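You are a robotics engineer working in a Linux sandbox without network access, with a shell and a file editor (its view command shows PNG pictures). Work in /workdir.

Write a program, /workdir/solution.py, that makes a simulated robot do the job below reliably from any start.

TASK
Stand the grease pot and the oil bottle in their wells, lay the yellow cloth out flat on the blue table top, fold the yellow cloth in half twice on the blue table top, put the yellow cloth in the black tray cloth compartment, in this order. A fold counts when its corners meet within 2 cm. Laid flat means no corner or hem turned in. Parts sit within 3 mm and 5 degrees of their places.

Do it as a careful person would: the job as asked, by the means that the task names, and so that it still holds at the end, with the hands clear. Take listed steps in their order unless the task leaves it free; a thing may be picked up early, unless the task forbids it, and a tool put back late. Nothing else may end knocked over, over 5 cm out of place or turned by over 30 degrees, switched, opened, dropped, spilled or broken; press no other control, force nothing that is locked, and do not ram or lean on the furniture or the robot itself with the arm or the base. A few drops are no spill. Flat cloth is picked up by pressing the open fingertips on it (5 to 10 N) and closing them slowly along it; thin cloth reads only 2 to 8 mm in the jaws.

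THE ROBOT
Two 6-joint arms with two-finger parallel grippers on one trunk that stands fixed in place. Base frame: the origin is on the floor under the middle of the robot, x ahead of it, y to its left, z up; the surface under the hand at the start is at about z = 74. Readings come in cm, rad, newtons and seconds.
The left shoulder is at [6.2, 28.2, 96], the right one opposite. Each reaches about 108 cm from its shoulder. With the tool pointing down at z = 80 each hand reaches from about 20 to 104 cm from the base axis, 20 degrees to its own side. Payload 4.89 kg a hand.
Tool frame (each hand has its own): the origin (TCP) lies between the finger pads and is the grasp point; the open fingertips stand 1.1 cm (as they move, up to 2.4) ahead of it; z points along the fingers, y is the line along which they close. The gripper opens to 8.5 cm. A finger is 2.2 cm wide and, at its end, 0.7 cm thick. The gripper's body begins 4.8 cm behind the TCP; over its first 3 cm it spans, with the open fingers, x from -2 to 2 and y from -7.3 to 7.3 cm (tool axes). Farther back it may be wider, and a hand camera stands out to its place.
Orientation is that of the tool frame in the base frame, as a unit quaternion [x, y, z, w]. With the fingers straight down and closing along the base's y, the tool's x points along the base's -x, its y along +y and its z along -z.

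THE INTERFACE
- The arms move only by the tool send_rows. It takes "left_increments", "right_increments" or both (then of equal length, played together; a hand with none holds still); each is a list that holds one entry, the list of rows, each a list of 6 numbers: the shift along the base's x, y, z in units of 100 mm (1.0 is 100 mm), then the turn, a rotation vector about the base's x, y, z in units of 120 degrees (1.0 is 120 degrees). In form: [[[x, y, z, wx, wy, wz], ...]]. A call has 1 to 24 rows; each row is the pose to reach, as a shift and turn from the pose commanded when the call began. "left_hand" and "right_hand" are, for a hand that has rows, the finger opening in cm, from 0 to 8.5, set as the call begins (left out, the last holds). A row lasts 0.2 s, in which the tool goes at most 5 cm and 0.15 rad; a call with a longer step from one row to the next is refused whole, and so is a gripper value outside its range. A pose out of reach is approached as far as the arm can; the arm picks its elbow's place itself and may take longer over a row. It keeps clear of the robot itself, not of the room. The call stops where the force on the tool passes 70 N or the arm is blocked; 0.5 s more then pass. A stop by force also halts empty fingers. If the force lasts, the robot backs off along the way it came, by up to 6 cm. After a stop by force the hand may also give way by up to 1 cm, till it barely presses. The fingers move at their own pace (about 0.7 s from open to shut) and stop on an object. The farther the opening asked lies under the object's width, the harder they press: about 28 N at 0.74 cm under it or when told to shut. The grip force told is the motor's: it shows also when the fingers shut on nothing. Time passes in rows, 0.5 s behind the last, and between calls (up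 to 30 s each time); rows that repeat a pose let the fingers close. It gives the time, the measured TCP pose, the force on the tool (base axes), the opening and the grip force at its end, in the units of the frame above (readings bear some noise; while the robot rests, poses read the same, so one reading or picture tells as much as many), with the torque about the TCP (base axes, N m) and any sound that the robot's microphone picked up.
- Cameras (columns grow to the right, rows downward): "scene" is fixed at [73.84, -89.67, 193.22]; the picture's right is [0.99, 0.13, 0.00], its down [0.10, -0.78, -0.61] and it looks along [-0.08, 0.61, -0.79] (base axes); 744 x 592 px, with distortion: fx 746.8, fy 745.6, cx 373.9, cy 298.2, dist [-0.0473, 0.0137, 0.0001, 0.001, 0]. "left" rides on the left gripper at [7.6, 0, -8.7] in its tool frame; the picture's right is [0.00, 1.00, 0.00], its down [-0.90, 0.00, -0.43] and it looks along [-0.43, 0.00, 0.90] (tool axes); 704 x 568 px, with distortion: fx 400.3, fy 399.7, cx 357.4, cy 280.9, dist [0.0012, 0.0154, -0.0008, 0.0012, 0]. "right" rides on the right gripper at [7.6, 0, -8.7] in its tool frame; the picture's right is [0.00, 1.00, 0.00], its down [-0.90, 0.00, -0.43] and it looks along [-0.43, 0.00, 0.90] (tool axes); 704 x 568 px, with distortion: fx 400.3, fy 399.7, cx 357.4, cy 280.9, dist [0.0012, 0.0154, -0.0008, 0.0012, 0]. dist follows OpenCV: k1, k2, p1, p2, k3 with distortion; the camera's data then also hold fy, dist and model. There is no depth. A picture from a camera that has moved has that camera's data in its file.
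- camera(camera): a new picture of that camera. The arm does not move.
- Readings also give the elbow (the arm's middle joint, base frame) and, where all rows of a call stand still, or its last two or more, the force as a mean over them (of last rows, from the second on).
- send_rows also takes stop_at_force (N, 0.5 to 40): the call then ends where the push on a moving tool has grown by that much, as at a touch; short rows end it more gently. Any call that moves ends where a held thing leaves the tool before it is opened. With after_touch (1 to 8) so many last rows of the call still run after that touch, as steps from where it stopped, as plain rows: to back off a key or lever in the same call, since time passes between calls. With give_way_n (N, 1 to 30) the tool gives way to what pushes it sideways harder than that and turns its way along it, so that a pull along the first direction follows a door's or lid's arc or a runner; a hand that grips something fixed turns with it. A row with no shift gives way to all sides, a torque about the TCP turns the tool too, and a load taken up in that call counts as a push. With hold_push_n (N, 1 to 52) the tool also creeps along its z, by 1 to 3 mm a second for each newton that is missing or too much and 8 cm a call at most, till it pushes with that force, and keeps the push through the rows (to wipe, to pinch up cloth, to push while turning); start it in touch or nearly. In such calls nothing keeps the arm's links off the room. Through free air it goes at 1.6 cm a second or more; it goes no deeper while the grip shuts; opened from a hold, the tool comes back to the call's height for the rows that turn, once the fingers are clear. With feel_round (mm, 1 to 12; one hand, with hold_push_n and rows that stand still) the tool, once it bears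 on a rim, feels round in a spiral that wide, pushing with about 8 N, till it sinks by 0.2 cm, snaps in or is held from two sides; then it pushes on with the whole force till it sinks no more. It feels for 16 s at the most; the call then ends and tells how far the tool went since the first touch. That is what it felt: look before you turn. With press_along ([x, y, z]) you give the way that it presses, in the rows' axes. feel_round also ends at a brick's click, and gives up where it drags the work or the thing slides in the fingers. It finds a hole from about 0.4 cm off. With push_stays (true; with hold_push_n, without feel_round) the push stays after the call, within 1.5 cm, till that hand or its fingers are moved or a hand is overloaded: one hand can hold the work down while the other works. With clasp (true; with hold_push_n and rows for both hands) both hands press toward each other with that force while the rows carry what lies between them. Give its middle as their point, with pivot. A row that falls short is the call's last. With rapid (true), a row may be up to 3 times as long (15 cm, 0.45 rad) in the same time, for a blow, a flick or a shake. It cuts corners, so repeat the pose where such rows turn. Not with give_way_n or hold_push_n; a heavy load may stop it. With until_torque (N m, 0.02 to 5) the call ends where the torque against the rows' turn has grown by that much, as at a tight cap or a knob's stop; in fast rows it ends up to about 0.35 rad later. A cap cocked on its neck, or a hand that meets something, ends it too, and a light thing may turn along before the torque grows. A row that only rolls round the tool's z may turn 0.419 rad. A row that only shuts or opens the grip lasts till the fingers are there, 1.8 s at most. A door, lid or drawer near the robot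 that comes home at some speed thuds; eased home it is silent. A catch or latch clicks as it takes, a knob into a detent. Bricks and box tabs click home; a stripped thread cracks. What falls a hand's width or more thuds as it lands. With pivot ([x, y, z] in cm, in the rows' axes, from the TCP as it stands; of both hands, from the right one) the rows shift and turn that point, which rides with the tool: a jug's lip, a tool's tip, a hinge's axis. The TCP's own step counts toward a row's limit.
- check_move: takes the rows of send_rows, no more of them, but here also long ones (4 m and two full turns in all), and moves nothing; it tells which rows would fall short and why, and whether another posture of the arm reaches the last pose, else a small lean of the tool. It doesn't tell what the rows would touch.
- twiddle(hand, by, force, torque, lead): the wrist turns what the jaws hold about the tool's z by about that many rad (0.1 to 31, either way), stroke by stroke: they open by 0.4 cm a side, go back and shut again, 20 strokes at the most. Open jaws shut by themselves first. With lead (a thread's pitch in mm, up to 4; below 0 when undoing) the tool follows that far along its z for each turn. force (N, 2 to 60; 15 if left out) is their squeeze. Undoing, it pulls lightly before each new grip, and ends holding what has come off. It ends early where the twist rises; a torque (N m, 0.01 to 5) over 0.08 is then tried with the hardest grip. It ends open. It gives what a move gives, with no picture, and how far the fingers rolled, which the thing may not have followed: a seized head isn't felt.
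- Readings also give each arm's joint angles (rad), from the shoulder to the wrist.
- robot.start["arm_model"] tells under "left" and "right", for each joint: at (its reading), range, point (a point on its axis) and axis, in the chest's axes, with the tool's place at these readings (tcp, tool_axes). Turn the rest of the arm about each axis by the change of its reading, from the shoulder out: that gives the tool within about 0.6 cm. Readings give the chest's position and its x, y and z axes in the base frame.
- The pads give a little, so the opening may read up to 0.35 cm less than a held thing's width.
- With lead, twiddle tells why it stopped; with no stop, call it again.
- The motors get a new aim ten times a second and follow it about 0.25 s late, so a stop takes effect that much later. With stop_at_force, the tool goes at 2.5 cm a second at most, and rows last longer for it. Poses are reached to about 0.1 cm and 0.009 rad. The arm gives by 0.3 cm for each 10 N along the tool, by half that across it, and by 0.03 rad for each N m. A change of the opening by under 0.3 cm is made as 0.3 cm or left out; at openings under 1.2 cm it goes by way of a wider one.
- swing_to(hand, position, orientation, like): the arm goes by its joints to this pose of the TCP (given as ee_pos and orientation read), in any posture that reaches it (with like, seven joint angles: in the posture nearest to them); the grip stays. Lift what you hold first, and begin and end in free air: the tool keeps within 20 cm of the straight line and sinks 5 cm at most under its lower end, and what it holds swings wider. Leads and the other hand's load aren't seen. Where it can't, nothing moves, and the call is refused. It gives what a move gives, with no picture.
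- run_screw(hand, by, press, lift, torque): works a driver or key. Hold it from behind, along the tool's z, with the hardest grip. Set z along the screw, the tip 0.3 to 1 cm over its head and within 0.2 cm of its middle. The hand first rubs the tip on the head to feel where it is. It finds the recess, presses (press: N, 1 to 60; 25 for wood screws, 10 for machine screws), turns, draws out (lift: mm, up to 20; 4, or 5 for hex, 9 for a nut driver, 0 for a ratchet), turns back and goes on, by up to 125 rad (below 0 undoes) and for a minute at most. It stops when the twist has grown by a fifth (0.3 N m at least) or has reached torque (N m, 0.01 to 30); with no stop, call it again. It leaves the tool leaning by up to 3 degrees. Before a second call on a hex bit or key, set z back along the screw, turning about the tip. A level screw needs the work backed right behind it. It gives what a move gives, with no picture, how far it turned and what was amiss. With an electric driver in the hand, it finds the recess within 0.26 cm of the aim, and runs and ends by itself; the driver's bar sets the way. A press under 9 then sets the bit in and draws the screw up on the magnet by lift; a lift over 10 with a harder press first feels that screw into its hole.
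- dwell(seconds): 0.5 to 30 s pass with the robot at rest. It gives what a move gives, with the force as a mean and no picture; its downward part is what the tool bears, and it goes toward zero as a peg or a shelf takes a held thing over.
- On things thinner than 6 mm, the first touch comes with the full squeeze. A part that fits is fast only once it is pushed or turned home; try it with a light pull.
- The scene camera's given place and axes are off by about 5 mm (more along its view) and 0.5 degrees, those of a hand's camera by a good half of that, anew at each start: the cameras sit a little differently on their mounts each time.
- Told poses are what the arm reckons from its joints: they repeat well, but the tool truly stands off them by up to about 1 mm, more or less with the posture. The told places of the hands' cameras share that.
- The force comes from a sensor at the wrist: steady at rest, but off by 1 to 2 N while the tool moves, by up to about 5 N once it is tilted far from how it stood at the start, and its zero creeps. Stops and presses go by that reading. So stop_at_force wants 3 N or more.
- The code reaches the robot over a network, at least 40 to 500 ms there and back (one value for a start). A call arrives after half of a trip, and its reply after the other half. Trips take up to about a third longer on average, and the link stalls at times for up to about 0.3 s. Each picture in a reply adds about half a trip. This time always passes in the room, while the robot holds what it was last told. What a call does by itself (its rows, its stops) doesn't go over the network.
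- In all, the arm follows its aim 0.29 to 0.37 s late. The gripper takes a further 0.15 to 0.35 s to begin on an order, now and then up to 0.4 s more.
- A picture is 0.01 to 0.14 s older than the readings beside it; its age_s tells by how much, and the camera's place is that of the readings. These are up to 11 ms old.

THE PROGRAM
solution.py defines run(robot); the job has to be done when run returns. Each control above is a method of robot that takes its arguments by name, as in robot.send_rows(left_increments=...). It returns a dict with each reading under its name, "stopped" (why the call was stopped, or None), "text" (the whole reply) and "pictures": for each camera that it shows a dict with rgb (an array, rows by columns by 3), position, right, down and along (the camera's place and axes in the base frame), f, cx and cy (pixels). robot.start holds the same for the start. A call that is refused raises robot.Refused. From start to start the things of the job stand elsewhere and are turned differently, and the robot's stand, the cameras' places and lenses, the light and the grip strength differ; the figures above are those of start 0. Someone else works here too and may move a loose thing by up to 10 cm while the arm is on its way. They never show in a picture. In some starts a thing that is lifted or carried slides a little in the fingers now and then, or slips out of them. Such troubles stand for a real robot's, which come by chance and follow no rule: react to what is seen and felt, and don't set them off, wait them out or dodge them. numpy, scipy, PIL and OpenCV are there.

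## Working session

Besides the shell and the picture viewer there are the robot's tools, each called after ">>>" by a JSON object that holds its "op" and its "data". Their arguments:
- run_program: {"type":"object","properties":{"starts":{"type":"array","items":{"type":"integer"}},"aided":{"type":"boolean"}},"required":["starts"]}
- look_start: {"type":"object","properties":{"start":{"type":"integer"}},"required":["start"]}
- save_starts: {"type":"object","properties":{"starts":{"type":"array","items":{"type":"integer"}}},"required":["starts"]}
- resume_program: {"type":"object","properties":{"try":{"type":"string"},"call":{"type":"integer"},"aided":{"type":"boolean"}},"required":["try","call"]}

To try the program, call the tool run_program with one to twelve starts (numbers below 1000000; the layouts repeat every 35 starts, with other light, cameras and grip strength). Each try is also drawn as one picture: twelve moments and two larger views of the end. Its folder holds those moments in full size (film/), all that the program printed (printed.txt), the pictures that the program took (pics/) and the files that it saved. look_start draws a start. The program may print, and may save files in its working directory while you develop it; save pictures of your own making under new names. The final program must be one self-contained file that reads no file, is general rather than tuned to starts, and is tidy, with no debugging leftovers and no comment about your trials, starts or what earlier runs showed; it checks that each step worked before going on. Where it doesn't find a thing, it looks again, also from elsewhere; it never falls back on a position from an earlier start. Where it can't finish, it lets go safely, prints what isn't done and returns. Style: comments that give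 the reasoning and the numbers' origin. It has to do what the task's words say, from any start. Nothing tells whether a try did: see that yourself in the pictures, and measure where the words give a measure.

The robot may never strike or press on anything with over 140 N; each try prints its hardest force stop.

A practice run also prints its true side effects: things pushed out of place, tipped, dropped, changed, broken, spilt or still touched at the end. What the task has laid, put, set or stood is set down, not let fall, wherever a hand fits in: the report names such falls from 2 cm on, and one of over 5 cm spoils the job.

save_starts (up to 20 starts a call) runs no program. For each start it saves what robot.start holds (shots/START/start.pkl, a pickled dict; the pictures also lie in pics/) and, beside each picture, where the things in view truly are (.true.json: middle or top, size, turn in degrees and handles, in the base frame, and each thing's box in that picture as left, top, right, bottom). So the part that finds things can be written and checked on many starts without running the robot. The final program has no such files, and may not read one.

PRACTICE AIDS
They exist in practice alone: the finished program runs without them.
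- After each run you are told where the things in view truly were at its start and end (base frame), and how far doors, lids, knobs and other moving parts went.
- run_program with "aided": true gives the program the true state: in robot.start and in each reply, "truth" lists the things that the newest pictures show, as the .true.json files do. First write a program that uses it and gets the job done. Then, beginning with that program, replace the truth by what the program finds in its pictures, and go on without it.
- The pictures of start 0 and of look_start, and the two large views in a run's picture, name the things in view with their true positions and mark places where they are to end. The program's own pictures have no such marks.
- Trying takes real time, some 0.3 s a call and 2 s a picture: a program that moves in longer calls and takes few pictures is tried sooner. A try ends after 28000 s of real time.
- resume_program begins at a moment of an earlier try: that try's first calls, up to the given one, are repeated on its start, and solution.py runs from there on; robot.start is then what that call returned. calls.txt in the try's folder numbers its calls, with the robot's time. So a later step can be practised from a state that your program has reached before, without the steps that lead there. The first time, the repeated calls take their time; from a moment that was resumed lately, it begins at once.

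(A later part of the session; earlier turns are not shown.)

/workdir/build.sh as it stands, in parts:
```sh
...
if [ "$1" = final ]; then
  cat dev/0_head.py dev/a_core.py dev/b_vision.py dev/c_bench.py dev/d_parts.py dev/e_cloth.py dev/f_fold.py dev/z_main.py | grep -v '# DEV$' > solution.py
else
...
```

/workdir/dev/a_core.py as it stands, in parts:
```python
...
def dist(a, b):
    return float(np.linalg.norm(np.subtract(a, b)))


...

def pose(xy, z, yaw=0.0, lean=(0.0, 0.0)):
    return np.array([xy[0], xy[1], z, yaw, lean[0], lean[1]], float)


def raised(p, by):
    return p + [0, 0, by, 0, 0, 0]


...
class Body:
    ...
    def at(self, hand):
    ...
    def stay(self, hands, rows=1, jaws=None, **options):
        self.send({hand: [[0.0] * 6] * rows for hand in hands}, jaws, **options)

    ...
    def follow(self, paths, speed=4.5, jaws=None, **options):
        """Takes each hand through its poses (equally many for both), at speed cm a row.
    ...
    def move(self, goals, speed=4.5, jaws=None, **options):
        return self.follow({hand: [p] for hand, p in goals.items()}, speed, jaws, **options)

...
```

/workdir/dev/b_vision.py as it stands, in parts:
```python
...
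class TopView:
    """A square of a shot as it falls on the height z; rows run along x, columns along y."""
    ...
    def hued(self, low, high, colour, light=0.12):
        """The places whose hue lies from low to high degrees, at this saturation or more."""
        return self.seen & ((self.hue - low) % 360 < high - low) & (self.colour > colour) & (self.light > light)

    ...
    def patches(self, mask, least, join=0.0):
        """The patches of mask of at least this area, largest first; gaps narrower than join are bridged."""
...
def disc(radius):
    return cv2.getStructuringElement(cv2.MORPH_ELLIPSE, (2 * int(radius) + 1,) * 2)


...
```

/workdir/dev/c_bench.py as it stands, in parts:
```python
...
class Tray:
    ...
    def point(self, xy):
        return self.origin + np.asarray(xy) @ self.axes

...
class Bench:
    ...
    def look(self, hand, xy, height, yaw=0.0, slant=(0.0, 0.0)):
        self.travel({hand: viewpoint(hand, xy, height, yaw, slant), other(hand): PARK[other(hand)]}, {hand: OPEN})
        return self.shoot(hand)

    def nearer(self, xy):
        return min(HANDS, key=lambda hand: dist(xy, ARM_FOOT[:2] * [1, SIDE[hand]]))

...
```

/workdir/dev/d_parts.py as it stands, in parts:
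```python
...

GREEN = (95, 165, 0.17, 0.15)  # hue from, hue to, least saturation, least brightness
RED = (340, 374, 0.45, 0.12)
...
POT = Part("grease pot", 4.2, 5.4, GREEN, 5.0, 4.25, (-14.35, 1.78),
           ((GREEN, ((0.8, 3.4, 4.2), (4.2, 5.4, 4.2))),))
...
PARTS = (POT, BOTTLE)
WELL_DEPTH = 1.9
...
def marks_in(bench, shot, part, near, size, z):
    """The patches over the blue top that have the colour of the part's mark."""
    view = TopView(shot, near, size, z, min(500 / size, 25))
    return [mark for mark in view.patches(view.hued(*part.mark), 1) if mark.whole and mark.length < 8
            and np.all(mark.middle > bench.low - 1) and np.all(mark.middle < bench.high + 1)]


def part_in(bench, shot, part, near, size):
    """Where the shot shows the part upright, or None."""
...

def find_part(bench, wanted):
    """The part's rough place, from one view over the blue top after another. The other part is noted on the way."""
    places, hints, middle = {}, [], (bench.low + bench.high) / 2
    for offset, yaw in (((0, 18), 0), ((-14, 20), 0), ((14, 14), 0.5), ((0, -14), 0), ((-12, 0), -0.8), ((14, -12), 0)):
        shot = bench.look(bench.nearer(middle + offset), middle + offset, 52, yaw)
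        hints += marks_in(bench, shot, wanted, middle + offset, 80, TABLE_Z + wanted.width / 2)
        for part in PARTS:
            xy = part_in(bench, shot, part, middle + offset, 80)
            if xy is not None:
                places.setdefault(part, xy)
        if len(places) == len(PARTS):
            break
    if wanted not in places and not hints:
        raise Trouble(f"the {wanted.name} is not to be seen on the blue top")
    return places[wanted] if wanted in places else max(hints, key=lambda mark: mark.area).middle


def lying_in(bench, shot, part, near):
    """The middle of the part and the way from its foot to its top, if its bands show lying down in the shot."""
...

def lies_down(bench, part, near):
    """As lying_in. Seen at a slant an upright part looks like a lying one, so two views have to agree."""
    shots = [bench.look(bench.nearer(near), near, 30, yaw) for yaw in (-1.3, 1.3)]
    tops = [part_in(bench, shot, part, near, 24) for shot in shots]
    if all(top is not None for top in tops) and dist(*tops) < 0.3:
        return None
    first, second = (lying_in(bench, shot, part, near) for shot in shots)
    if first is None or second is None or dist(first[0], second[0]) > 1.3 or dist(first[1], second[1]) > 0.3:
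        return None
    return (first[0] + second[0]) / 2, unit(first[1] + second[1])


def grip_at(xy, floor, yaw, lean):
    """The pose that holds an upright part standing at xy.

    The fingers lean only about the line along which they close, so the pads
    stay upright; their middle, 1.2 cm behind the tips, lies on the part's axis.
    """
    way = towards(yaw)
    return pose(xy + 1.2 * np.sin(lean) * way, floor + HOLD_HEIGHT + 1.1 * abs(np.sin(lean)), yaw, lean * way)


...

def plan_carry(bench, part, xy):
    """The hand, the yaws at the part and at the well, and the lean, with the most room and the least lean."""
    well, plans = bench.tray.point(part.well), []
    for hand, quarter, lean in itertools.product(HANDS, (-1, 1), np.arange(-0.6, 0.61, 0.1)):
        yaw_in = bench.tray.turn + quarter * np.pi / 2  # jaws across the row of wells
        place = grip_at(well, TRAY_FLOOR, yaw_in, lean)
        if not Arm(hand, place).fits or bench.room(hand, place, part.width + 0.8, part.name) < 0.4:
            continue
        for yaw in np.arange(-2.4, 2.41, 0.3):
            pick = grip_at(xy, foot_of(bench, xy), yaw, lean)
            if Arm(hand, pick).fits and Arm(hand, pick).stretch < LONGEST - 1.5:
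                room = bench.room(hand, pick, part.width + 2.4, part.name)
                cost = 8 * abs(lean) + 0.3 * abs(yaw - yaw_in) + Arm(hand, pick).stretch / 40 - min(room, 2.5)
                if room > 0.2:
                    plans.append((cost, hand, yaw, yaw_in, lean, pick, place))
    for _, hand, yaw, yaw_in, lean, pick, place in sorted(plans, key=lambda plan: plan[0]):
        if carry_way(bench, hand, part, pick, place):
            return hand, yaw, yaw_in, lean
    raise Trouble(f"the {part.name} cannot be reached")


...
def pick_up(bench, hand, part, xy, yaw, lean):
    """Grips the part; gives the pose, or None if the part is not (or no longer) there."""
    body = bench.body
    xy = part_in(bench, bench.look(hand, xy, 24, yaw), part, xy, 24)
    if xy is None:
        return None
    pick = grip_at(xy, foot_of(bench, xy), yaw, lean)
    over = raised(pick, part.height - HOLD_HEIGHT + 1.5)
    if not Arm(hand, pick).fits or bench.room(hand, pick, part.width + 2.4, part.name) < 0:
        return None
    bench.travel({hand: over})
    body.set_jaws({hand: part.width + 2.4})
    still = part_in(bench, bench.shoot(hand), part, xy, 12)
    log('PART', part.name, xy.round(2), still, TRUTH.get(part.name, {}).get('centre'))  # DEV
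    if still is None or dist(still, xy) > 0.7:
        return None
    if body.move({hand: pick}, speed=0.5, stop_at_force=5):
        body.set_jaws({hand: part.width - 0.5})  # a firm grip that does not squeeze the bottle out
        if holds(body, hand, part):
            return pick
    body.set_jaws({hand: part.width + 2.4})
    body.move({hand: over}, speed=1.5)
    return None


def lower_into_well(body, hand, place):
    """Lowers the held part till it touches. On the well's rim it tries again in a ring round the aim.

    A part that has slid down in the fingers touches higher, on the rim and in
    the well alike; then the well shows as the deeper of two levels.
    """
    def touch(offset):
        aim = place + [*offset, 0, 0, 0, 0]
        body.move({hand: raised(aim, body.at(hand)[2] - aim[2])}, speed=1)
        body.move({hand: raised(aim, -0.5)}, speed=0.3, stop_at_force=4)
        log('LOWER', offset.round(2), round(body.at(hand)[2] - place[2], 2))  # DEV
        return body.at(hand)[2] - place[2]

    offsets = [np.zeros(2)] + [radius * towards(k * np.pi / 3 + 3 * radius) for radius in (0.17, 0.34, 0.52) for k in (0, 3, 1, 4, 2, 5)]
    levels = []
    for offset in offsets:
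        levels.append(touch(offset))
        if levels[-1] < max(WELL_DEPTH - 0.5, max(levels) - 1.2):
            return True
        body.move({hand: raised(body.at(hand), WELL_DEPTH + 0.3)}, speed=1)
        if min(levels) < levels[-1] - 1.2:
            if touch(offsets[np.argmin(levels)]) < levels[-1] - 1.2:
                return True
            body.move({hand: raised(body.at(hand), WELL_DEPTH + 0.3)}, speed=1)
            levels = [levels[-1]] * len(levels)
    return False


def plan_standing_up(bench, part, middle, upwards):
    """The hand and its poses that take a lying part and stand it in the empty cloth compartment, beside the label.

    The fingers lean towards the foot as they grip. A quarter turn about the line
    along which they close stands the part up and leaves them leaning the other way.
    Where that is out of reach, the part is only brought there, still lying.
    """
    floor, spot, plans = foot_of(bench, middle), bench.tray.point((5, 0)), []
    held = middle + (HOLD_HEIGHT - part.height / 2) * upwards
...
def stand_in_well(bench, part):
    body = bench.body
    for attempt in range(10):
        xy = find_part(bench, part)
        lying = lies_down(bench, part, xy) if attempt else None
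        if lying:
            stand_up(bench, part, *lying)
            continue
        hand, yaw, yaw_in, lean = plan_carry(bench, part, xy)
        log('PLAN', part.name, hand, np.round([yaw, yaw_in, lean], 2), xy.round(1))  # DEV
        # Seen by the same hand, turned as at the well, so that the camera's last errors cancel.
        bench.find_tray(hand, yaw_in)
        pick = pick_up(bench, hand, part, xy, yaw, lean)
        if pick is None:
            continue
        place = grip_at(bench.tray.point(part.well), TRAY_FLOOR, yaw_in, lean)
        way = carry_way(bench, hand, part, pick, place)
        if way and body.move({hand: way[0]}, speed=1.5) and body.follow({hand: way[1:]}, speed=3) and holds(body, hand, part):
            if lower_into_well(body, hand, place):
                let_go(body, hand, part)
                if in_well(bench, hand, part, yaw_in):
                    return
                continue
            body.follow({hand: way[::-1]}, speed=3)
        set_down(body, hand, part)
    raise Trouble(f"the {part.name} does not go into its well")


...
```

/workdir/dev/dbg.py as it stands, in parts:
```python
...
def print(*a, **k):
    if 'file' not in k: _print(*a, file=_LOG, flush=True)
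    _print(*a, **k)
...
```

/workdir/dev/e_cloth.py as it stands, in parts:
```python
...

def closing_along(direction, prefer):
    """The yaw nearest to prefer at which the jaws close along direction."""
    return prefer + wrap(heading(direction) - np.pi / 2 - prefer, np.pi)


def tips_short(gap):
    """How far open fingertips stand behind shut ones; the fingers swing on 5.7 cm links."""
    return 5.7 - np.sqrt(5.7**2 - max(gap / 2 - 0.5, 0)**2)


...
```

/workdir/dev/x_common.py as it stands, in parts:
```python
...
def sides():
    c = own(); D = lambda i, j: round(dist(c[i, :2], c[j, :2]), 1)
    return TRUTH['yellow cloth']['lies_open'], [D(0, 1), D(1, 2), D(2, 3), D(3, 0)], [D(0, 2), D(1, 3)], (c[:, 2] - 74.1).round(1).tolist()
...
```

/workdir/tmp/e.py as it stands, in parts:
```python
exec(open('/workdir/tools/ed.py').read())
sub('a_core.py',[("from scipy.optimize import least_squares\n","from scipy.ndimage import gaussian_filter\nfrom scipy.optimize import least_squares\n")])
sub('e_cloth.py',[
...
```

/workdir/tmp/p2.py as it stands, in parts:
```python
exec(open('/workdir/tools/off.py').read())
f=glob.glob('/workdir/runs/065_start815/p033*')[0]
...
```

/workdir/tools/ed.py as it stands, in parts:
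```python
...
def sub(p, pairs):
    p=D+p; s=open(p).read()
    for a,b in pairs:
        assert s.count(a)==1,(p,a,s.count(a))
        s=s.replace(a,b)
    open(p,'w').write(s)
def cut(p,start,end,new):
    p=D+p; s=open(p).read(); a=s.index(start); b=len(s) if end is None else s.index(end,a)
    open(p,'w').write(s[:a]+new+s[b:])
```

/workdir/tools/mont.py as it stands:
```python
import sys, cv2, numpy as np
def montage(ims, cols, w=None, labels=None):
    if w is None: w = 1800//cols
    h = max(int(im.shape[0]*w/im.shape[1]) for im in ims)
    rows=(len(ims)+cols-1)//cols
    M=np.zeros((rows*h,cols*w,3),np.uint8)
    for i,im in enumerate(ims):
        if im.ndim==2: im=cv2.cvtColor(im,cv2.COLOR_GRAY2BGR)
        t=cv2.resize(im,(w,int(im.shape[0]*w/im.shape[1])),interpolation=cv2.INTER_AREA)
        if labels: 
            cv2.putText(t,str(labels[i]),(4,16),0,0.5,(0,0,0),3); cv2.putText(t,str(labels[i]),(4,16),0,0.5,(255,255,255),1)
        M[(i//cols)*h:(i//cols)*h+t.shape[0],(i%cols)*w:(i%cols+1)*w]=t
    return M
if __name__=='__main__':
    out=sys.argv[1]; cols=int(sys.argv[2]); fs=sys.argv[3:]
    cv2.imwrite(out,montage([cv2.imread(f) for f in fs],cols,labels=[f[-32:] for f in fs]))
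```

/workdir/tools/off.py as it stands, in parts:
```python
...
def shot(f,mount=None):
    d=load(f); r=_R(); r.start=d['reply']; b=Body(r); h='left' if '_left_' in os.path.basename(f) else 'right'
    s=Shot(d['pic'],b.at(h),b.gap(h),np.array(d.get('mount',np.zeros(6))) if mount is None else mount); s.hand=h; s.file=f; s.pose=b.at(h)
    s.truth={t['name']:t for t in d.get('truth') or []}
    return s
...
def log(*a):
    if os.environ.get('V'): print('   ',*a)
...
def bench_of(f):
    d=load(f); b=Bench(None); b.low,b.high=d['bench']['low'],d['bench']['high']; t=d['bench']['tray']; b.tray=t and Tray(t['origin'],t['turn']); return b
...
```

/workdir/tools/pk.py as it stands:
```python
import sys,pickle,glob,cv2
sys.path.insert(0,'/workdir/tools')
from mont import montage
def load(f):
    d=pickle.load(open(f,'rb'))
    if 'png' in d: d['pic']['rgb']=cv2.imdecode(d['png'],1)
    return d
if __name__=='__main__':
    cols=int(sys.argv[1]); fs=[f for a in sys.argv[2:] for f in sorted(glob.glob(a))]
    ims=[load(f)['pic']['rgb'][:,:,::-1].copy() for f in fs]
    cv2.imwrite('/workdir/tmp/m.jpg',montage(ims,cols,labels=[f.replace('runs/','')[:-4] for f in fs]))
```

```bash
cd /workdir && cat tools/ed.py && cat > tmp/e1.py <<'E'
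exec(open('/workdir/tools/ed.py').read())
sub('d_parts.py',[
("GREEN = (95, 165, 0.17, 0.15)  # hue from, hue to, least saturation, least brightness",
 "GREEN = (80, 165, 0.12, 0.15)  # hue from, hue to, least saturation, least brightness; glare pales the lid"),
("""    return [mark for mark in view.patches(view.hued(*part.mark), 1) if mark.whole and mark.length < 8
""","""    mask = cv2.morphologyEx(view.hued(*part.mark).astype(np.uint8), cv2.MORPH_OPEN, disc(1))  # yellow next to blue blurs to green
    return [mark for mark in view.patches(mask, 1) if mark.whole and mark.length < 8
"""),
("def plan_carry(bench, part, xy):\n    \"\"\"The hand, the yaws at the part and at the well, and the lean, with the most room and the least lean.\"\"\"",
 "def plan_carry(bench, part, xy, tried):\n    \"\"\"The hand, the yaws at the part and at the well, and the lean, with the most room and the least lean.\n\n    Yaws that have been tried are shunned: from another side the light falls differently.\n    \"\"\""),
("plans.append((cost, hand, yaw, yaw_in, lean, pick, place))",
 "plans.append((cost + sum(abs(yaw - old) < 0.7 for old in tried), hand, yaw, yaw_in, lean, pick, place))"),
("""    body = bench.body
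    for attempt in range(10):
        xy = find_part(bench, part)
        lying = lies_down(bench, part, xy) if attempt else None""","""    body, tried = bench.body, []
    for attempt in range(10):
        xy = find_part(bench, part)
        lying = lies_down(bench, part, xy, 1.3 * (-1)**attempt) if attempt else None"""),
("        hand, yaw, yaw_in, lean = plan_carry(bench, part, xy)\n","        hand, yaw, yaw_in, lean = plan_carry(bench, part, xy, tried)\n        tried.append(yaw)\n"),
])
cut('d_parts.py','def lies_down(','def grip_at(','''def lies_down(bench, part, near, yaw):
    """As lying_in. Seen at a slant an upright part looks like a lying one, so a second view, from the side, has to agree."""
    hand = bench.nearer(near)
    shots = [bench.look(hand, near, 30, yaw)]
    first = lying_in(bench, shots[0], part, near)
    if first is None:
        return None
    shots.append(bench.look(hand, first[0], 30, closing_along(first[1], 0)))
    tops = [part_in(bench, shot, part, near, 24) for shot in shots]
    if all(top is not None for top in tops) and dist(*tops) < 0.3:
        return None
    second = lying_in(bench, shots[1], part, near)
    return second if second and dist(first[0], second[0]) < 2 and abs(first[1] @ second[1]) > 0.93 else None


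''')
cut('d_parts.py','def lower_into_well(','def plan_standing_up(','''def lower_into_well(body, hand, place):
    """Lowers the held part till it touches; on the well's rim the hand feels round for the hole. Tells whether it is in.

    A part that has slid down in the fingers touches higher in the well too; there it is felt to be held from two sides.
    """
    body.move({hand: raised(place, body.at(hand)[2] - place[2])}, speed=1)
    body.move({hand: raised(place, -0.5)}, speed=0.3, stop_at_force=4)
    touch = body.at(hand)[2]
    log('LOWER', round(touch - place[2], 2))  # DEV
    if touch < place[2] + WELL_DEPTH - 0.7:
        return True
    body.stay([hand], 2, hold_push_n=8, feel_round=5, press_along=[0, 0, -1])
    log('FELT', (body.at(hand) - place).round(2), body.readings["stopped"])  # DEV
    return body.at(hand)[2] < touch - WELL_DEPTH + 0.7 or "two sides" in (body.readings["stopped"] or "")


''')
sub('d_parts.py',[("            body.follow({hand: way[::-1]}, speed=3)\n","            body.follow({hand: way[::-1]}, speed=2)\n")])
# closing_along belongs to the geometry
s=open('/workdir/dev/e_cloth.py').read()
a=s.index('def closing_along'); b=s.index('def tips_short')
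blk=s[a:b]; open('/workdir/dev/e_cloth.py','w').write(s[:a]+s[b:])
sub('a_core.py',[("def pose(xy, z,", blk+"def pose(xy, z,")])
E
python3 tmp/e1.py; cat > tmp/p3.py <<'E'
exec(open('/workdir/tools/off.py').read())
import collections
def old_marks(bench, shot, part, near, size, z):
    view = TopView(shot, near, size, z, min(500 / size, 25))
    return [mark for mark in view.patches(view.hued(*((95, 165, 0.17, 0.15) if part is POT else part.mark)), 1) if mark.whole and mark.length < 8
            and np.all(mark.middle > bench.low - 1) and np.all(mark.middle < bench.high + 1)]
new_marks=marks_in
res=collections.defaultdict(list)
fs=[f for d in sorted(glob.glob('/workdir/runs/0[56]*')) for f in glob.glob(d+'/p*pkl') if any(k in f for k in ('pick_up','find_part','in_well'))]
print(len(fs))
for f in fs:
    try: s=shot(f); b=bench_of(f)
    except Exception: continue
    for part in PARTS:
        t=s.truth.get(part.name)
        if not t or t.get('tilt',0)>10: continue
        xy=np.array(t['centre'][:2]); kind=[k for k in ('pick_up','find_part','in_well') if k in f][0]
        if kind=='pick_up' and dist(s.place[:2],xy)>12: continue
        size={'pick_up':24,'find_part':80,'in_well':16}[kind]
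        r=[]
        for m in (old_marks,new_marks):
            marks_in=m; p=part_in(b,s,part,xy,size); r.append(np.nan if p is None else dist(p,xy))
        res[part.name,kind].append(r+[f])
for k,v in res.items():
    a=np.array([r[:2] for r in v]); print(k,len(a),'missed',np.isnan(a).sum(0),'median',np.nanmedian(a,0),'p95',np.nanpercentile(a,95,axis=0),'max',np.nanmax(a,0))
    print('   ',[(r[2].split('/')[-2][:13]+r[2].split('/')[-1][:5],np.round(r[:2],2)) for r in v if (np.isnan(r[1]) and not np.isnan(r[0])) or r[1]>r[0]+0.15][:6])
E
python3 tmp/p3.py
```

```text
D='/workdir/dev/'
def sub(p, pairs):
    p=D+p; s=open(p).read()
    for a,b in pairs:
        assert s.count(a)==1,(p,a,s.count(a))
        s=s.replace(a,b)
    open(p,'w').write(s)
def cut(p,start,end,new):
    p=D+p; s=open(p).read(); a=s.index(start); b=len(s) if end is None else s.index(end,a)
    open(p,'w').write(s[:a]+new+s[b:])
1076
('grease pot', 'in_well') 454 missed [107 110] median [0.1  0.11] p95 [0.21 0.25] max [0.28 0.32]
    [('052_start700p064_', array([0.08, 0.27])), ('052_start700p095_', array([0.08, 0.26])), ('052_start711p047_', array([0.24,  nan])), ('052_start711p050_', array([0.12,  nan])), ('052_start724p045_', array([0.13,  nan])), ('055_start700p069_', array([0.12, 0.28]))]
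('oil bottle', 'in_well') 476 missed [263 263] median [0.12 0.12] p95 [0.26 0.26] max [0.39 0.39]
    []
('grease pot', 'pick_up') 182 missed [0 0] median [0.11 0.12] p95 [1.05 0.32] max [1.12 0.42]
    [('063_start736p032_', array([0.08, 0.35])), ('065_start813p032_', array([0.12, 0.42])), ('065_start813p206_', array([0.07, 0.38]))]
('grease pot', 'find_part') 225 missed [66 66] median [0.13 0.17] p95 [0.35 0.71] max [0.75 0.9 ]
    [('052_start700p025_', array([0.03, 0.46])), ('052_start701p025_', array([0.13, 0.56])), ('052_start703p025_', array([0.36, 0.54])), ('052_start705p042_', array([0.27, 0.48])), ('052_start705p025_', array([0.28, 0.9 ])), ('052_start716p042_', array([0.01, 0.24]))]
('oil bottle', 'find_part') 257 missed [0 0] median [0.13 0.13] p95 [0.31 0.31] max [0.47 0.48]
    []
('oil bottle', 'pick_up') 230 missed [74 74] median [0.1 0.1] p95 [0.26 0.26] max [0.32 0.32]
    []
```

```bash
cd /workdir && cat > tmp/p3.py <<'E'
exec(open('/workdir/tools/off.py').read())
import collections
def mk(col,op):
    def marks(bench, shot, part, near, size, z):
        view = TopView(shot, near, size, z, min(500 / size, 25)); m=view.hued(*col)
        if op: m=cv2.morphologyEx(m.astype(np.uint8), cv2.MORPH_OPEN, disc(op))
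        return [mark for mark in view.patches(m, 1) if mark.whole and mark.length < 8
            and np.all(mark.middle > bench.low - 1) and np.all(mark.middle < bench.high + 1)]
    return marks
V=[mk((95,165,0.17,0.15),0),mk((80,165,0.17,0.15),0),mk((80,165,0.17,0.15),1),mk((80,165,0.15,0.15),1),mk((80,165,0.17,0.2),1)]
res=collections.defaultdict(list)
fs=[f for d in sorted(glob.glob('/workdir/runs/0[56]*')) for f in glob.glob(d+'/p*pkl') if any(k in f for k in ('pick_up','find_part','in_well'))]
for f in fs:
    try: s=shot(f); b=bench_of(f)
    except Exception: continue
    part=POT
    t=s.truth.get(part.name)
    if not t or t.get('tilt',0)>10: continue
    xy=np.array(t['centre'][:2]); kind=[k for k in ('pick_up','find_part','in_well') if k in f][0]
    if kind=='pick_up' and dist(s.place[:2],xy)>12: continue
    if kind=='in_well' and dist(b.tray.point(POT.well),xy)>1: continue
    size={'pick_up':24,'find_part':80,'in_well':16}[kind]
    r=[]
    for m in V:
        marks_in=m; p=part_in(b,s,part,xy,size); r.append(np.nan if p is None else dist(p,xy))
    res[kind].append(r+[f])
for k,v in res.items():
    a=np.array([r[:-1] for r in v]); print(k,len(a),'missed',np.isnan(a).sum(0),'median',np.nanmedian(a,0),'p95',np.nanpercentile(a,95,axis=0),'max',np.nanmax(a,0))
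    print(collections.Counter(r[-1].split('/')[-2] for r in v if np.isnan(r[2])))
E
python3 tmp/p3.py
```

```text
in_well 300 missed [7 8 8 9 8] median [0.1 0.1 0.1 0.1 0.1] p95 [0.21 0.22 0.22 0.23 0.21] max [0.28 0.29 0.27 0.29 0.26]
Counter({'052_start711': 2, '055_start725': 2, '063_start701': 2, '065_start821': 2})
pick_up 182 missed [0 0 1 0 1] median [0.11 0.12 0.12 0.11 0.12] p95 [1.05 0.32 0.32 0.32 0.28] max [1.12 0.9  0.9  0.66 0.86]
Counter({'052_start733': 1})
find_part 225 missed [66 66 66 66 66] median [0.13 0.13 0.13 0.13 0.13] p95 [0.35 0.36 0.34 0.38 0.34] max [0.75 0.75 0.71 0.75 0.64]
Counter({'052_start706': 6, '052_start701': 2, '052_start705': 2, '052_start724': 2, '055_start725': 2, '063_start701': 2, '065_start821': 2, '052_start700': 1, '052_start703': 1, '052_start710': 1, '052_start712': 1, '052_start716': 1, '055_start700': 1, '055_start701': 1, '055_start702': 1, '055_start703': 1, '055_start704': 1, '055_start705': 1, '055_start706': 1, '055_start711': 1, '055_start712': 1, '055_start724': 1, '055_start733': 1, '063_start700': 1, '063_start702': 1, '063_start703': 1, '063_start704': 1, '063_start711': 1, '063_start735': 1, '063_start736': 1, '063_start737': 1, '063_start738': 1, '063_start739': 1, '063_start746': 1, '064_start700': 1, '064_start702': 1, '064_start703': 1, '064_start704': 1, '064_start711': 1, '064_start735': 1, '064_start737': 1, '064_start738': 1, '064_start739': 1, '064_start746': 1, '064_start772': 1, '064_start781': 1, '065_start810': 1, '065_start812': 1, '065_start813': 1, '065_start814': 1, '065_start816': 1, '065_start817': 1, '065_start818': 1, '065_start819': 1, '065_start820': 1})
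```

```bash
cd /workdir && cat > tmp/e1.py <<'E'
exec(open('/workdir/tools/ed.py').read())
sub('d_parts.py',[("GREEN = (80, 165, 0.12, 0.15)","GREEN = (80, 165, 0.17, 0.15)"),
("""    mask = cv2.morphologyEx(view.hued(*part.mark).astype(np.uint8), cv2.MORPH_OPEN, disc(1))  # yellow next to blue blurs to green
    return [mark for mark in view.patches(mask, 1) if""","""    return [mark for mark in view.patches(view.hued(*part.mark), 1) if""")])
E
python3 tmp/e1.py; awk '/WEDGED/{f=1} {a[NR]=$0} END{for(i=1;i<=NR;i++) if(a[i]~/WEDGED/){for(j=i-14;j<=i+22&&j<=NR;j++)print a[j]}}' runs/065_start821/log.txt | cut -c1-210; ls runs/065_start821/*.pkl | tail -12
```

```text
FOLDED? 4 [0.  0.1 0.2 0.6] [0.3 0.1 0.5 0.1] [0.1 0.1 0.3 0.1] ridges 26 0
   #332 [ 1439] t=632.9 n=18 {'right': 5.0, 'left': 3.0}  r [58.07, -21.91, 84.0, 1.58, -0.0, 0.3] F[-1.0, 0.5, 0.6] g5.0/0.0 | l [57.92, -13.42, 83.67, 0.01, 0.0, -0.84] F[1.5, 1.6, 1.0] g3.03/0.1 
   #333 PIC right lies_as_seen-<genexpr>-hover ([[50.8, -31.5, 74.6], [50.7, -30.8, 75.2], [50.0, -31.6, 75.0], [51.1, -31.3, 74.7]], 0.26, 76.1)
   #334 PIC left lies_as_seen-<genexpr>-hover ([[50.8, -31.5, 74.6], [50.7, -30.8, 75.2], [50.0, -31.6, 75.0], [51.1, -31.3, 74.7]], 0.26, 76.1)
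   #335 [ 1443] t=635.0 n=2   r [58.13, -21.9, 76.57, 1.58, -0.01, 0.3] F[-0.9, -0.4, 0.4] g5.0/0.0 
   #336 [ 1450] t=637.4 n=9  {'stop_at_force': 4} r [58.11, -21.89, 74.26, 1.58, -0.01, 0.3] F[-1.3, -0.1, 2.4] g5.0/0.3 stopped in row 8 (right hand): the force on the tool changed by as much as was asked; the
   #337 [ 1456] t=638.7 n=2  {'hold_push_n': 4, 'push_stays': True} r [58.08, -21.89, 74.25, 1.58, -0.0, 0.3] F[0.0, 0.0, 2.9] g5.0/0.0 
   #338 [ 1461] t=640.1 n=2   l [58.02, -15.49, 76.6, 0.02, 0.01, -0.85] F[2.1, 0.8, 0.3] g3.03/0.0 
   #339 [ 1468] t=641.8 n=5  {'stop_at_force': 3} l [58.02, -15.4, 75.56, 0.02, 0.02, -0.85] F[2.5, 1.1, 1.3] g3.0/0.1 stopped in row 5 (left hand): the force on the tool changed by as much as was asked; the co
   #340 [ 1491] t=647.1 n=22   l [57.81, -18.76, 75.64, 0.01, 0.01, -0.85] F[2.3, 1.4, 0.2] g3.03/0.1 
   #341 [ 1513] t=652.5 n=22   l [58.11, -21.04, 75.62, 0.01, 0.01, -0.85] F[3.4, 1.8, 0.6] g3.03/0.2 
      TEXT: the left forearm leant on something, up to 6 N
   #342 [ 1517] t=654.0 n=1 {'left': 1.5}  l [58.0, -20.98, 75.59, 0.01, 0.01, -0.85] F[3.2, 2.2, 0.2] g1.52/0.8 
   #343 [ 1525] t=656.1 n=1 {'left': 0}  l [58.01, -21.03, 75.62, 0.01, 0.01, -0.85] F[2.8, 3.6, 0.7] g1.07/18.8 
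WEDGED 0.85 1.07 18.8
   #344 [ 1538] t=660.7 n=18   r [34.97, -51.94, 111.83, -0.3, 0.0, -0.0] F[0.5, -0.3, 0.5] g5.0/0.1 
   #345 [ 1555] t=666.4 n=24   l [65.6, -0.58, 78.91, 0.0, -0.0, -0.85] F[1.9, 0.8, 0.0] g1.07/18.7 
   #346 [ 1576] t=672.1 n=24   l [66.95, 21.23, 75.95, -0.01, -0.01, -0.7] F[1.8, 0.6, 0.2] g1.07/19.1 
   #347 [ 1582] t=673.6 n=1 {'left': 2.5}  l [66.98, 21.16, 76.04, -0.01, -0.0, -0.7] F[1.8, -2.0, 3.8] g2.37/0.0 
   #348 [ 1589] t=677.1 n=13   l [66.97, 26.66, 86.04, -0.01, -0.01, -0.7] F[2.4, 0.9, 0.7] g2.48/0.1 
   #349 [ 1592] t=679.3 n=6 {'left': 8.5}  l [60.96, 20.94, 92.85, 0.0, 0.01, -0.0] F[0.4, -0.1, 0.6] g8.51/0.2 | r [34.94, -51.98, 111.98, -0.3, 0.0, 0.0] F[0.1, -0.7, 0.3] g5.0/0.1 
   #350 PIC left find_tray-put_away ([[57.7, 7.3, 75.0], [58.4, 11.1, 75.3], [57.8, 10.0, 75.4], [58.2, 7.4, 75.5]], 0.27, 77.1)
   #351 [ 1596] t=681.3 n=3 {'left': 8.5}  l [58.31, 20.98, 104.8, 0.0, -0.0, 0.0] F[0.0, -0.9, 0.6] g8.51/0.0 | r [35.05, -52.0, 112.03, -0.3, 0.0, 0.0] F[0.1, -0.8, 0.2] g5.0/0.1 
   #352 PIC left find_tray-put_away ([[57.7, 7.3, 75.0], [58.4, 11.1, 75.3], [57.8, 10.0, 75.4], [58.2, 7.4, 75.5]], 0.27, 77.1)
   #353 [ 1600] t=683.2 n=2 {'left': 8.5}  l [64.56, 17.21, 100.92, 0.0, -0.01, 0.0] F[-0.3, 0.0, 0.5] g8.51/0.0 | r [35.04, -52.04, 112.03, -0.3, -0.0, -0.01] F[0.7, -0.6, 0.6] g5.0/0.1 
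   #354 PIC left find_cloth-find_folded ([[57.7, 7.3, 75.0], [58.4, 11.1, 75.3], [57.8, 10.0, 75.4], [58.2, 7.4, 75.5]], 0.27, 77.1)
IN TRAY [ -9.4 -11.1] [7.7 7.3]
STACK end 3d 3.9 xy 3.9 [(3, [0.2, -1.5, 1.4]), (2, [-0.2, 1.1, 1.3]), (1, [0.4, 2.2, 1.2]), (0, [-0.3, -1.6, 0.9])]
FOLDED? 4 [-0.3  0.5  0.9  1.9] [0.4 0.1 0.1 0.6] [0.2 0.4 0.3 0.2] ridges 49 12
Attempt 1 at the cloth has failed: the cloth does not come to lie folded in its compartment.
   #355 [ 1605] t=685.4 n=1 {'left': 10.01, 'right': 6.5}  l [64.56, 17.21, 100.92, 0.0, -0.0, 0.0] F[-0.4, 0.2, 0.7] g8.51/0.0 | r [35.05, -52.01, 112.03, -0.3, -0.0, -0.01] F[0.3, -0.6, 0.3] g6.47/0.0 
   #356 [ 1611] t=688.6 n=11   l [35.03, 51.97, 111.96, 0.3, 0.01, -0.0] F[-0.1, -0.9, 0.6] g8.51/0.1 | r [34.98, -51.97, 112.01, -0.3, -0.0, -0.01] F[0.1, -0.3, 0.1] g6.47/0.1 
   #357 [ 1616] t=691.6 n=10 {'left': 8.5}  l [60.92, 21.04, 92.85, -0.0, -0.01, 0.01] F[-0.7, 0.1, 0.8] g8.51/0.1 | r [34.98, -51.99, 112.01, -0.3, 0.0, 0.0] F[0.0, -0.8, 0.0] g6.47/0.0 
   #358 PIC left find_tray-in_well ([[57.7, 7.3, 75.0], [58.4, 11.1, 75.3], [57.8, 10.0, 75.4], [58.2, 7.4, 75.5]], 0.27, 77.1)
   #359 [ 1620] t=693.6 n=3 {'left': 8.5}  l [58.44, 21.08, 104.87, 0.0, 0.01, -0.01] F[-0.4, -0.3, -0.1] g8.51/0.1 | r [35.02, -52.0, 111.95, -0.3, -0.0, 0.0] F[0.0, -0.5, 0.7] g6.47/0.1 
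   #360 PIC left find_tray-in_well ([[57.7, 7.3, 75.0], [58.4, 11.1, 75.3], [57.8, 10.0, 75.4], [58.2, 7.4, 75.5]], 0.27, 77.1)
INWELL grease pot [-0.04 -0.08] [52.63 19.03] [52.6, 19.0, 77.1]
runs/065_start821/p327_left_find_tray-in_well.pkl
runs/065_start821/p329_left_find_tray-in_well.pkl
runs/065_start821/p331_right_find_cloth-find_folded.pkl
runs/065_start821/p333_right_lies_as_seen-<genexpr>-hover.pkl
runs/065_start821/p334_left_lies_as_seen-<genexpr>-hover.pkl
runs/065_start821/p350_left_find_tray-put_away.pkl
runs/065_start821/p352_left_find_tray-put_away.pkl
runs/065_start821/p354_left_find_cloth-find_folded.pkl
runs/065_start821/p358_left_find_tray-in_well.pkl
runs/065_start821/p360_left_find_tray-in_well.pkl
runs/065_start821/p362_left_find_tray-in_well.pkl
runs/065_start821/p364_left_find_tray-in_well.pkl
```

```bash
cd /workdir && for d in runs/06[345]_*; do grep -B1 'leant\|rammed\|struck' $d/log.txt | grep -v '^--' | cut -c1-170 | sed "s/^/$(basename $d) /"; done | head -30; echo; for d in runs/0[56]*_*; do grep -H '^WEDGED' $d/log.txt | sed 's/runs.//; s/.log.txt//' | tr '\n' ' '; grep -h '^STACK end' $d/log.txt | cut -c1-26; done | grep . | tail -50; ls runs/065_start821 | grep -v pkl; cat runs/065_start821/printed.txt
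```

```text
065_start821    #341 [ 1513] t=652.5 n=22   l [58.11, -21.04, 75.62, 0.01, 0.01, -0.85] F[3.4, 1.8, 0.6] g3.03/0.2 
065_start821       TEXT: the left forearm leant on something, up to 6 N

052_start710:WEDGED 0.37 41.8 STACK end 3d 0.9 xy 0.9 [(
052_start716:WEDGED 0.35 40.2 STACK end 3d 1.2 xy 1.2 [(
053_start807:WEDGED 0.85 0.58 5.2 STACK end 3d 2.0 xy 1.6 [(
054_start807:WEDGED 0.85 0.35 35.6 STACK end 3d 2.1 xy 1.4 [(
STACK end 3d 1.7 xy 1.6 [(
055_start700:WEDGED 0.85 0.38 37.1 STACK end 3d 0.9 xy 0.8 [(
055_start701:WEDGED 0.85 0.41 24.9 STACK end 3d 0.7 xy 0.4 [(
055_start702:WEDGED 0.85 0.84 34.7 STACK end 3d 5.6 xy 5.6 [(
055_start704:WEDGED 0.85 0.39 42.8 055_start704:WEDGED 0.85 0.76 13.3 STACK end 3d 3.0 xy 3.0 [(
STACK end 3d 3.0 xy 2.7 [(
055_start705:WEDGED 0.85 0.71 23.6 STACK end 3d 1.3 xy 1.3 [(
055_start706:WEDGED 0.85 0.43 9.2 STACK end 3d 2.5 xy 1.9 [(
055_start711:WEDGED 0.85 0.73 9.7 STACK end 3d 1.1 xy 0.9 [(
055_start712:WEDGED 0.8 0.35 35.4 STACK end 3d 2.8 xy 2.6 [(
055_start724:WEDGED 0.75 0.8 32.1 STACK end 3d 6.3 xy 6.3 [(
055_start725:WEDGED 0.85 0.88 21.0 055_start725:WEDGED 0.85 0.83 8.1 STACK end 3d 2.7 xy 2.7 [(
STACK end 3d 2.1 xy 2.1 [(
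055_start733:WEDGED 0.85 0.0 25.7 055_start733:WEDGED 0.85 0.75 22.3 055_start733:WEDGED 0.85 0.0 25.1 055_start733:WEDGED 0.85 0.0 28.0 055_start733:WEDGED 0.85 0.0 25.9 STACK end 3d 3.0 xy 1.8 [(
063_start703:WEDGED 0.8 0.75 19.2 063_start711:WEDGED 0.85 0.44 35.1 063_start737:WEDGED 0.85 0.64 12.6 063_start738:WEDGED 0.85 0.39 21.5 064_start703:WEDGED 0.8 0.36 21.7 064_start704:WEDGED 0.85 0.85 38.1 064_start735:WEDGED 0.85 0.48 18.7 064_start738:WEDGED 0.85 0.36 22.1 064_start739:WEDGED 0.85 0.36 40.7 064_start746:WEDGED 0.85 0.45 27.5 064_start781:WEDGED 0.85 0.84 35.6 065_start810:WEDGED 0.8 0.41 31.7 065_start813:WEDGED 0.85 0.38 23.5 STACK end 3d 2.0 xy 0.7 [(
065_start818:WEDGED 0.8 0.97 32.9 STACK end 3d 2.0 xy 1.8 [(
065_start820:WEDGED 0.85 0.45 42.4 STACK end 3d 1.8 xy 1.6 [(
065_start821:WEDGED 0.85 1.07 18.8 STACK end 3d 3.9 xy 3.9 [(
calls.txt
film
film.png
log.txt
pics
printed.txt
solution.py
Attempt 1 at the cloth has failed: the cloth does not come to lie folded in its compartment.
Not done: put the cloth in its compartment.
```

```bash
cd /workdir && cat tools/pick.py; RAW=1 python3 tools/pick.py 3 560 065_start821:331,065_start821:333,065_start821:334,065_start821:350,065_start821:354,065_start821:358 2>&1 | tail -3
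```

```text
"pick.py COLS WIDTH run_start:call,call... : top views of these pictures (env SIZE, RAW), with the true corners"
exec(open('/workdir/tools/off.py').read())
cols,w=int(sys.argv[1]),int(sys.argv[2]); ims=[];lab=[]
for a in sys.argv[3:]:
    a,_,ns=a.partition(':')
    for n in ns.split(','):
        f=glob.glob(f'/workdir/runs/{a}/p{int(n):03d}_*.pkl')[0]
        s=shot(f); t=s.truth.get('yellow cloth')
        c=np.array(t['own_corners']) if t else np.zeros((0,3)); size=float(os.environ.get('SIZE',46))
        if os.environ.get('RAW') or not t:
            im=s.rgb[:,:,::-1].copy(); P=lambda q:tuple(int(round(v)) for v in s.pixels(q))
        else:
            v=TopView(s,t['centre'][:2],size,74.3,w/size); im=img(v); P=lambda q:px(v,s.on_level(s.pixels(q),74.3)[0])
        for k,q in enumerate(c):
            cv2.circle(im,P(q),2,(0,0,255),1); cv2.putText(im,f'{k}',P(q+[-0.3,0.3,0]),0,0.35,(0,0,200),1)
        ims.append(im); lab.append(a.split('start')[-1]+' '+os.path.basename(f)[:5])
show(ims,cols,w=w,labels=lab)
    f=glob.glob(f'/workdir/runs/{a}/p{int(n):03d}_*.pkl')[0]
                                      ~~~^^^
ValueError: invalid literal for int() with base 10: '065_start821:333'
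```

```bash
cd /workdir && RAW=1 python3 tools/pick.py 3 560 065_start821:331,333,334,350,354 065_start818:$(ls runs/065_start818/p*lies_as_seen*hover* | tail -1 | sed 's/.*\/p\([0-9]*\)_.*/\1/') 2>&1 | tail -3
```

```text
(no output)
```

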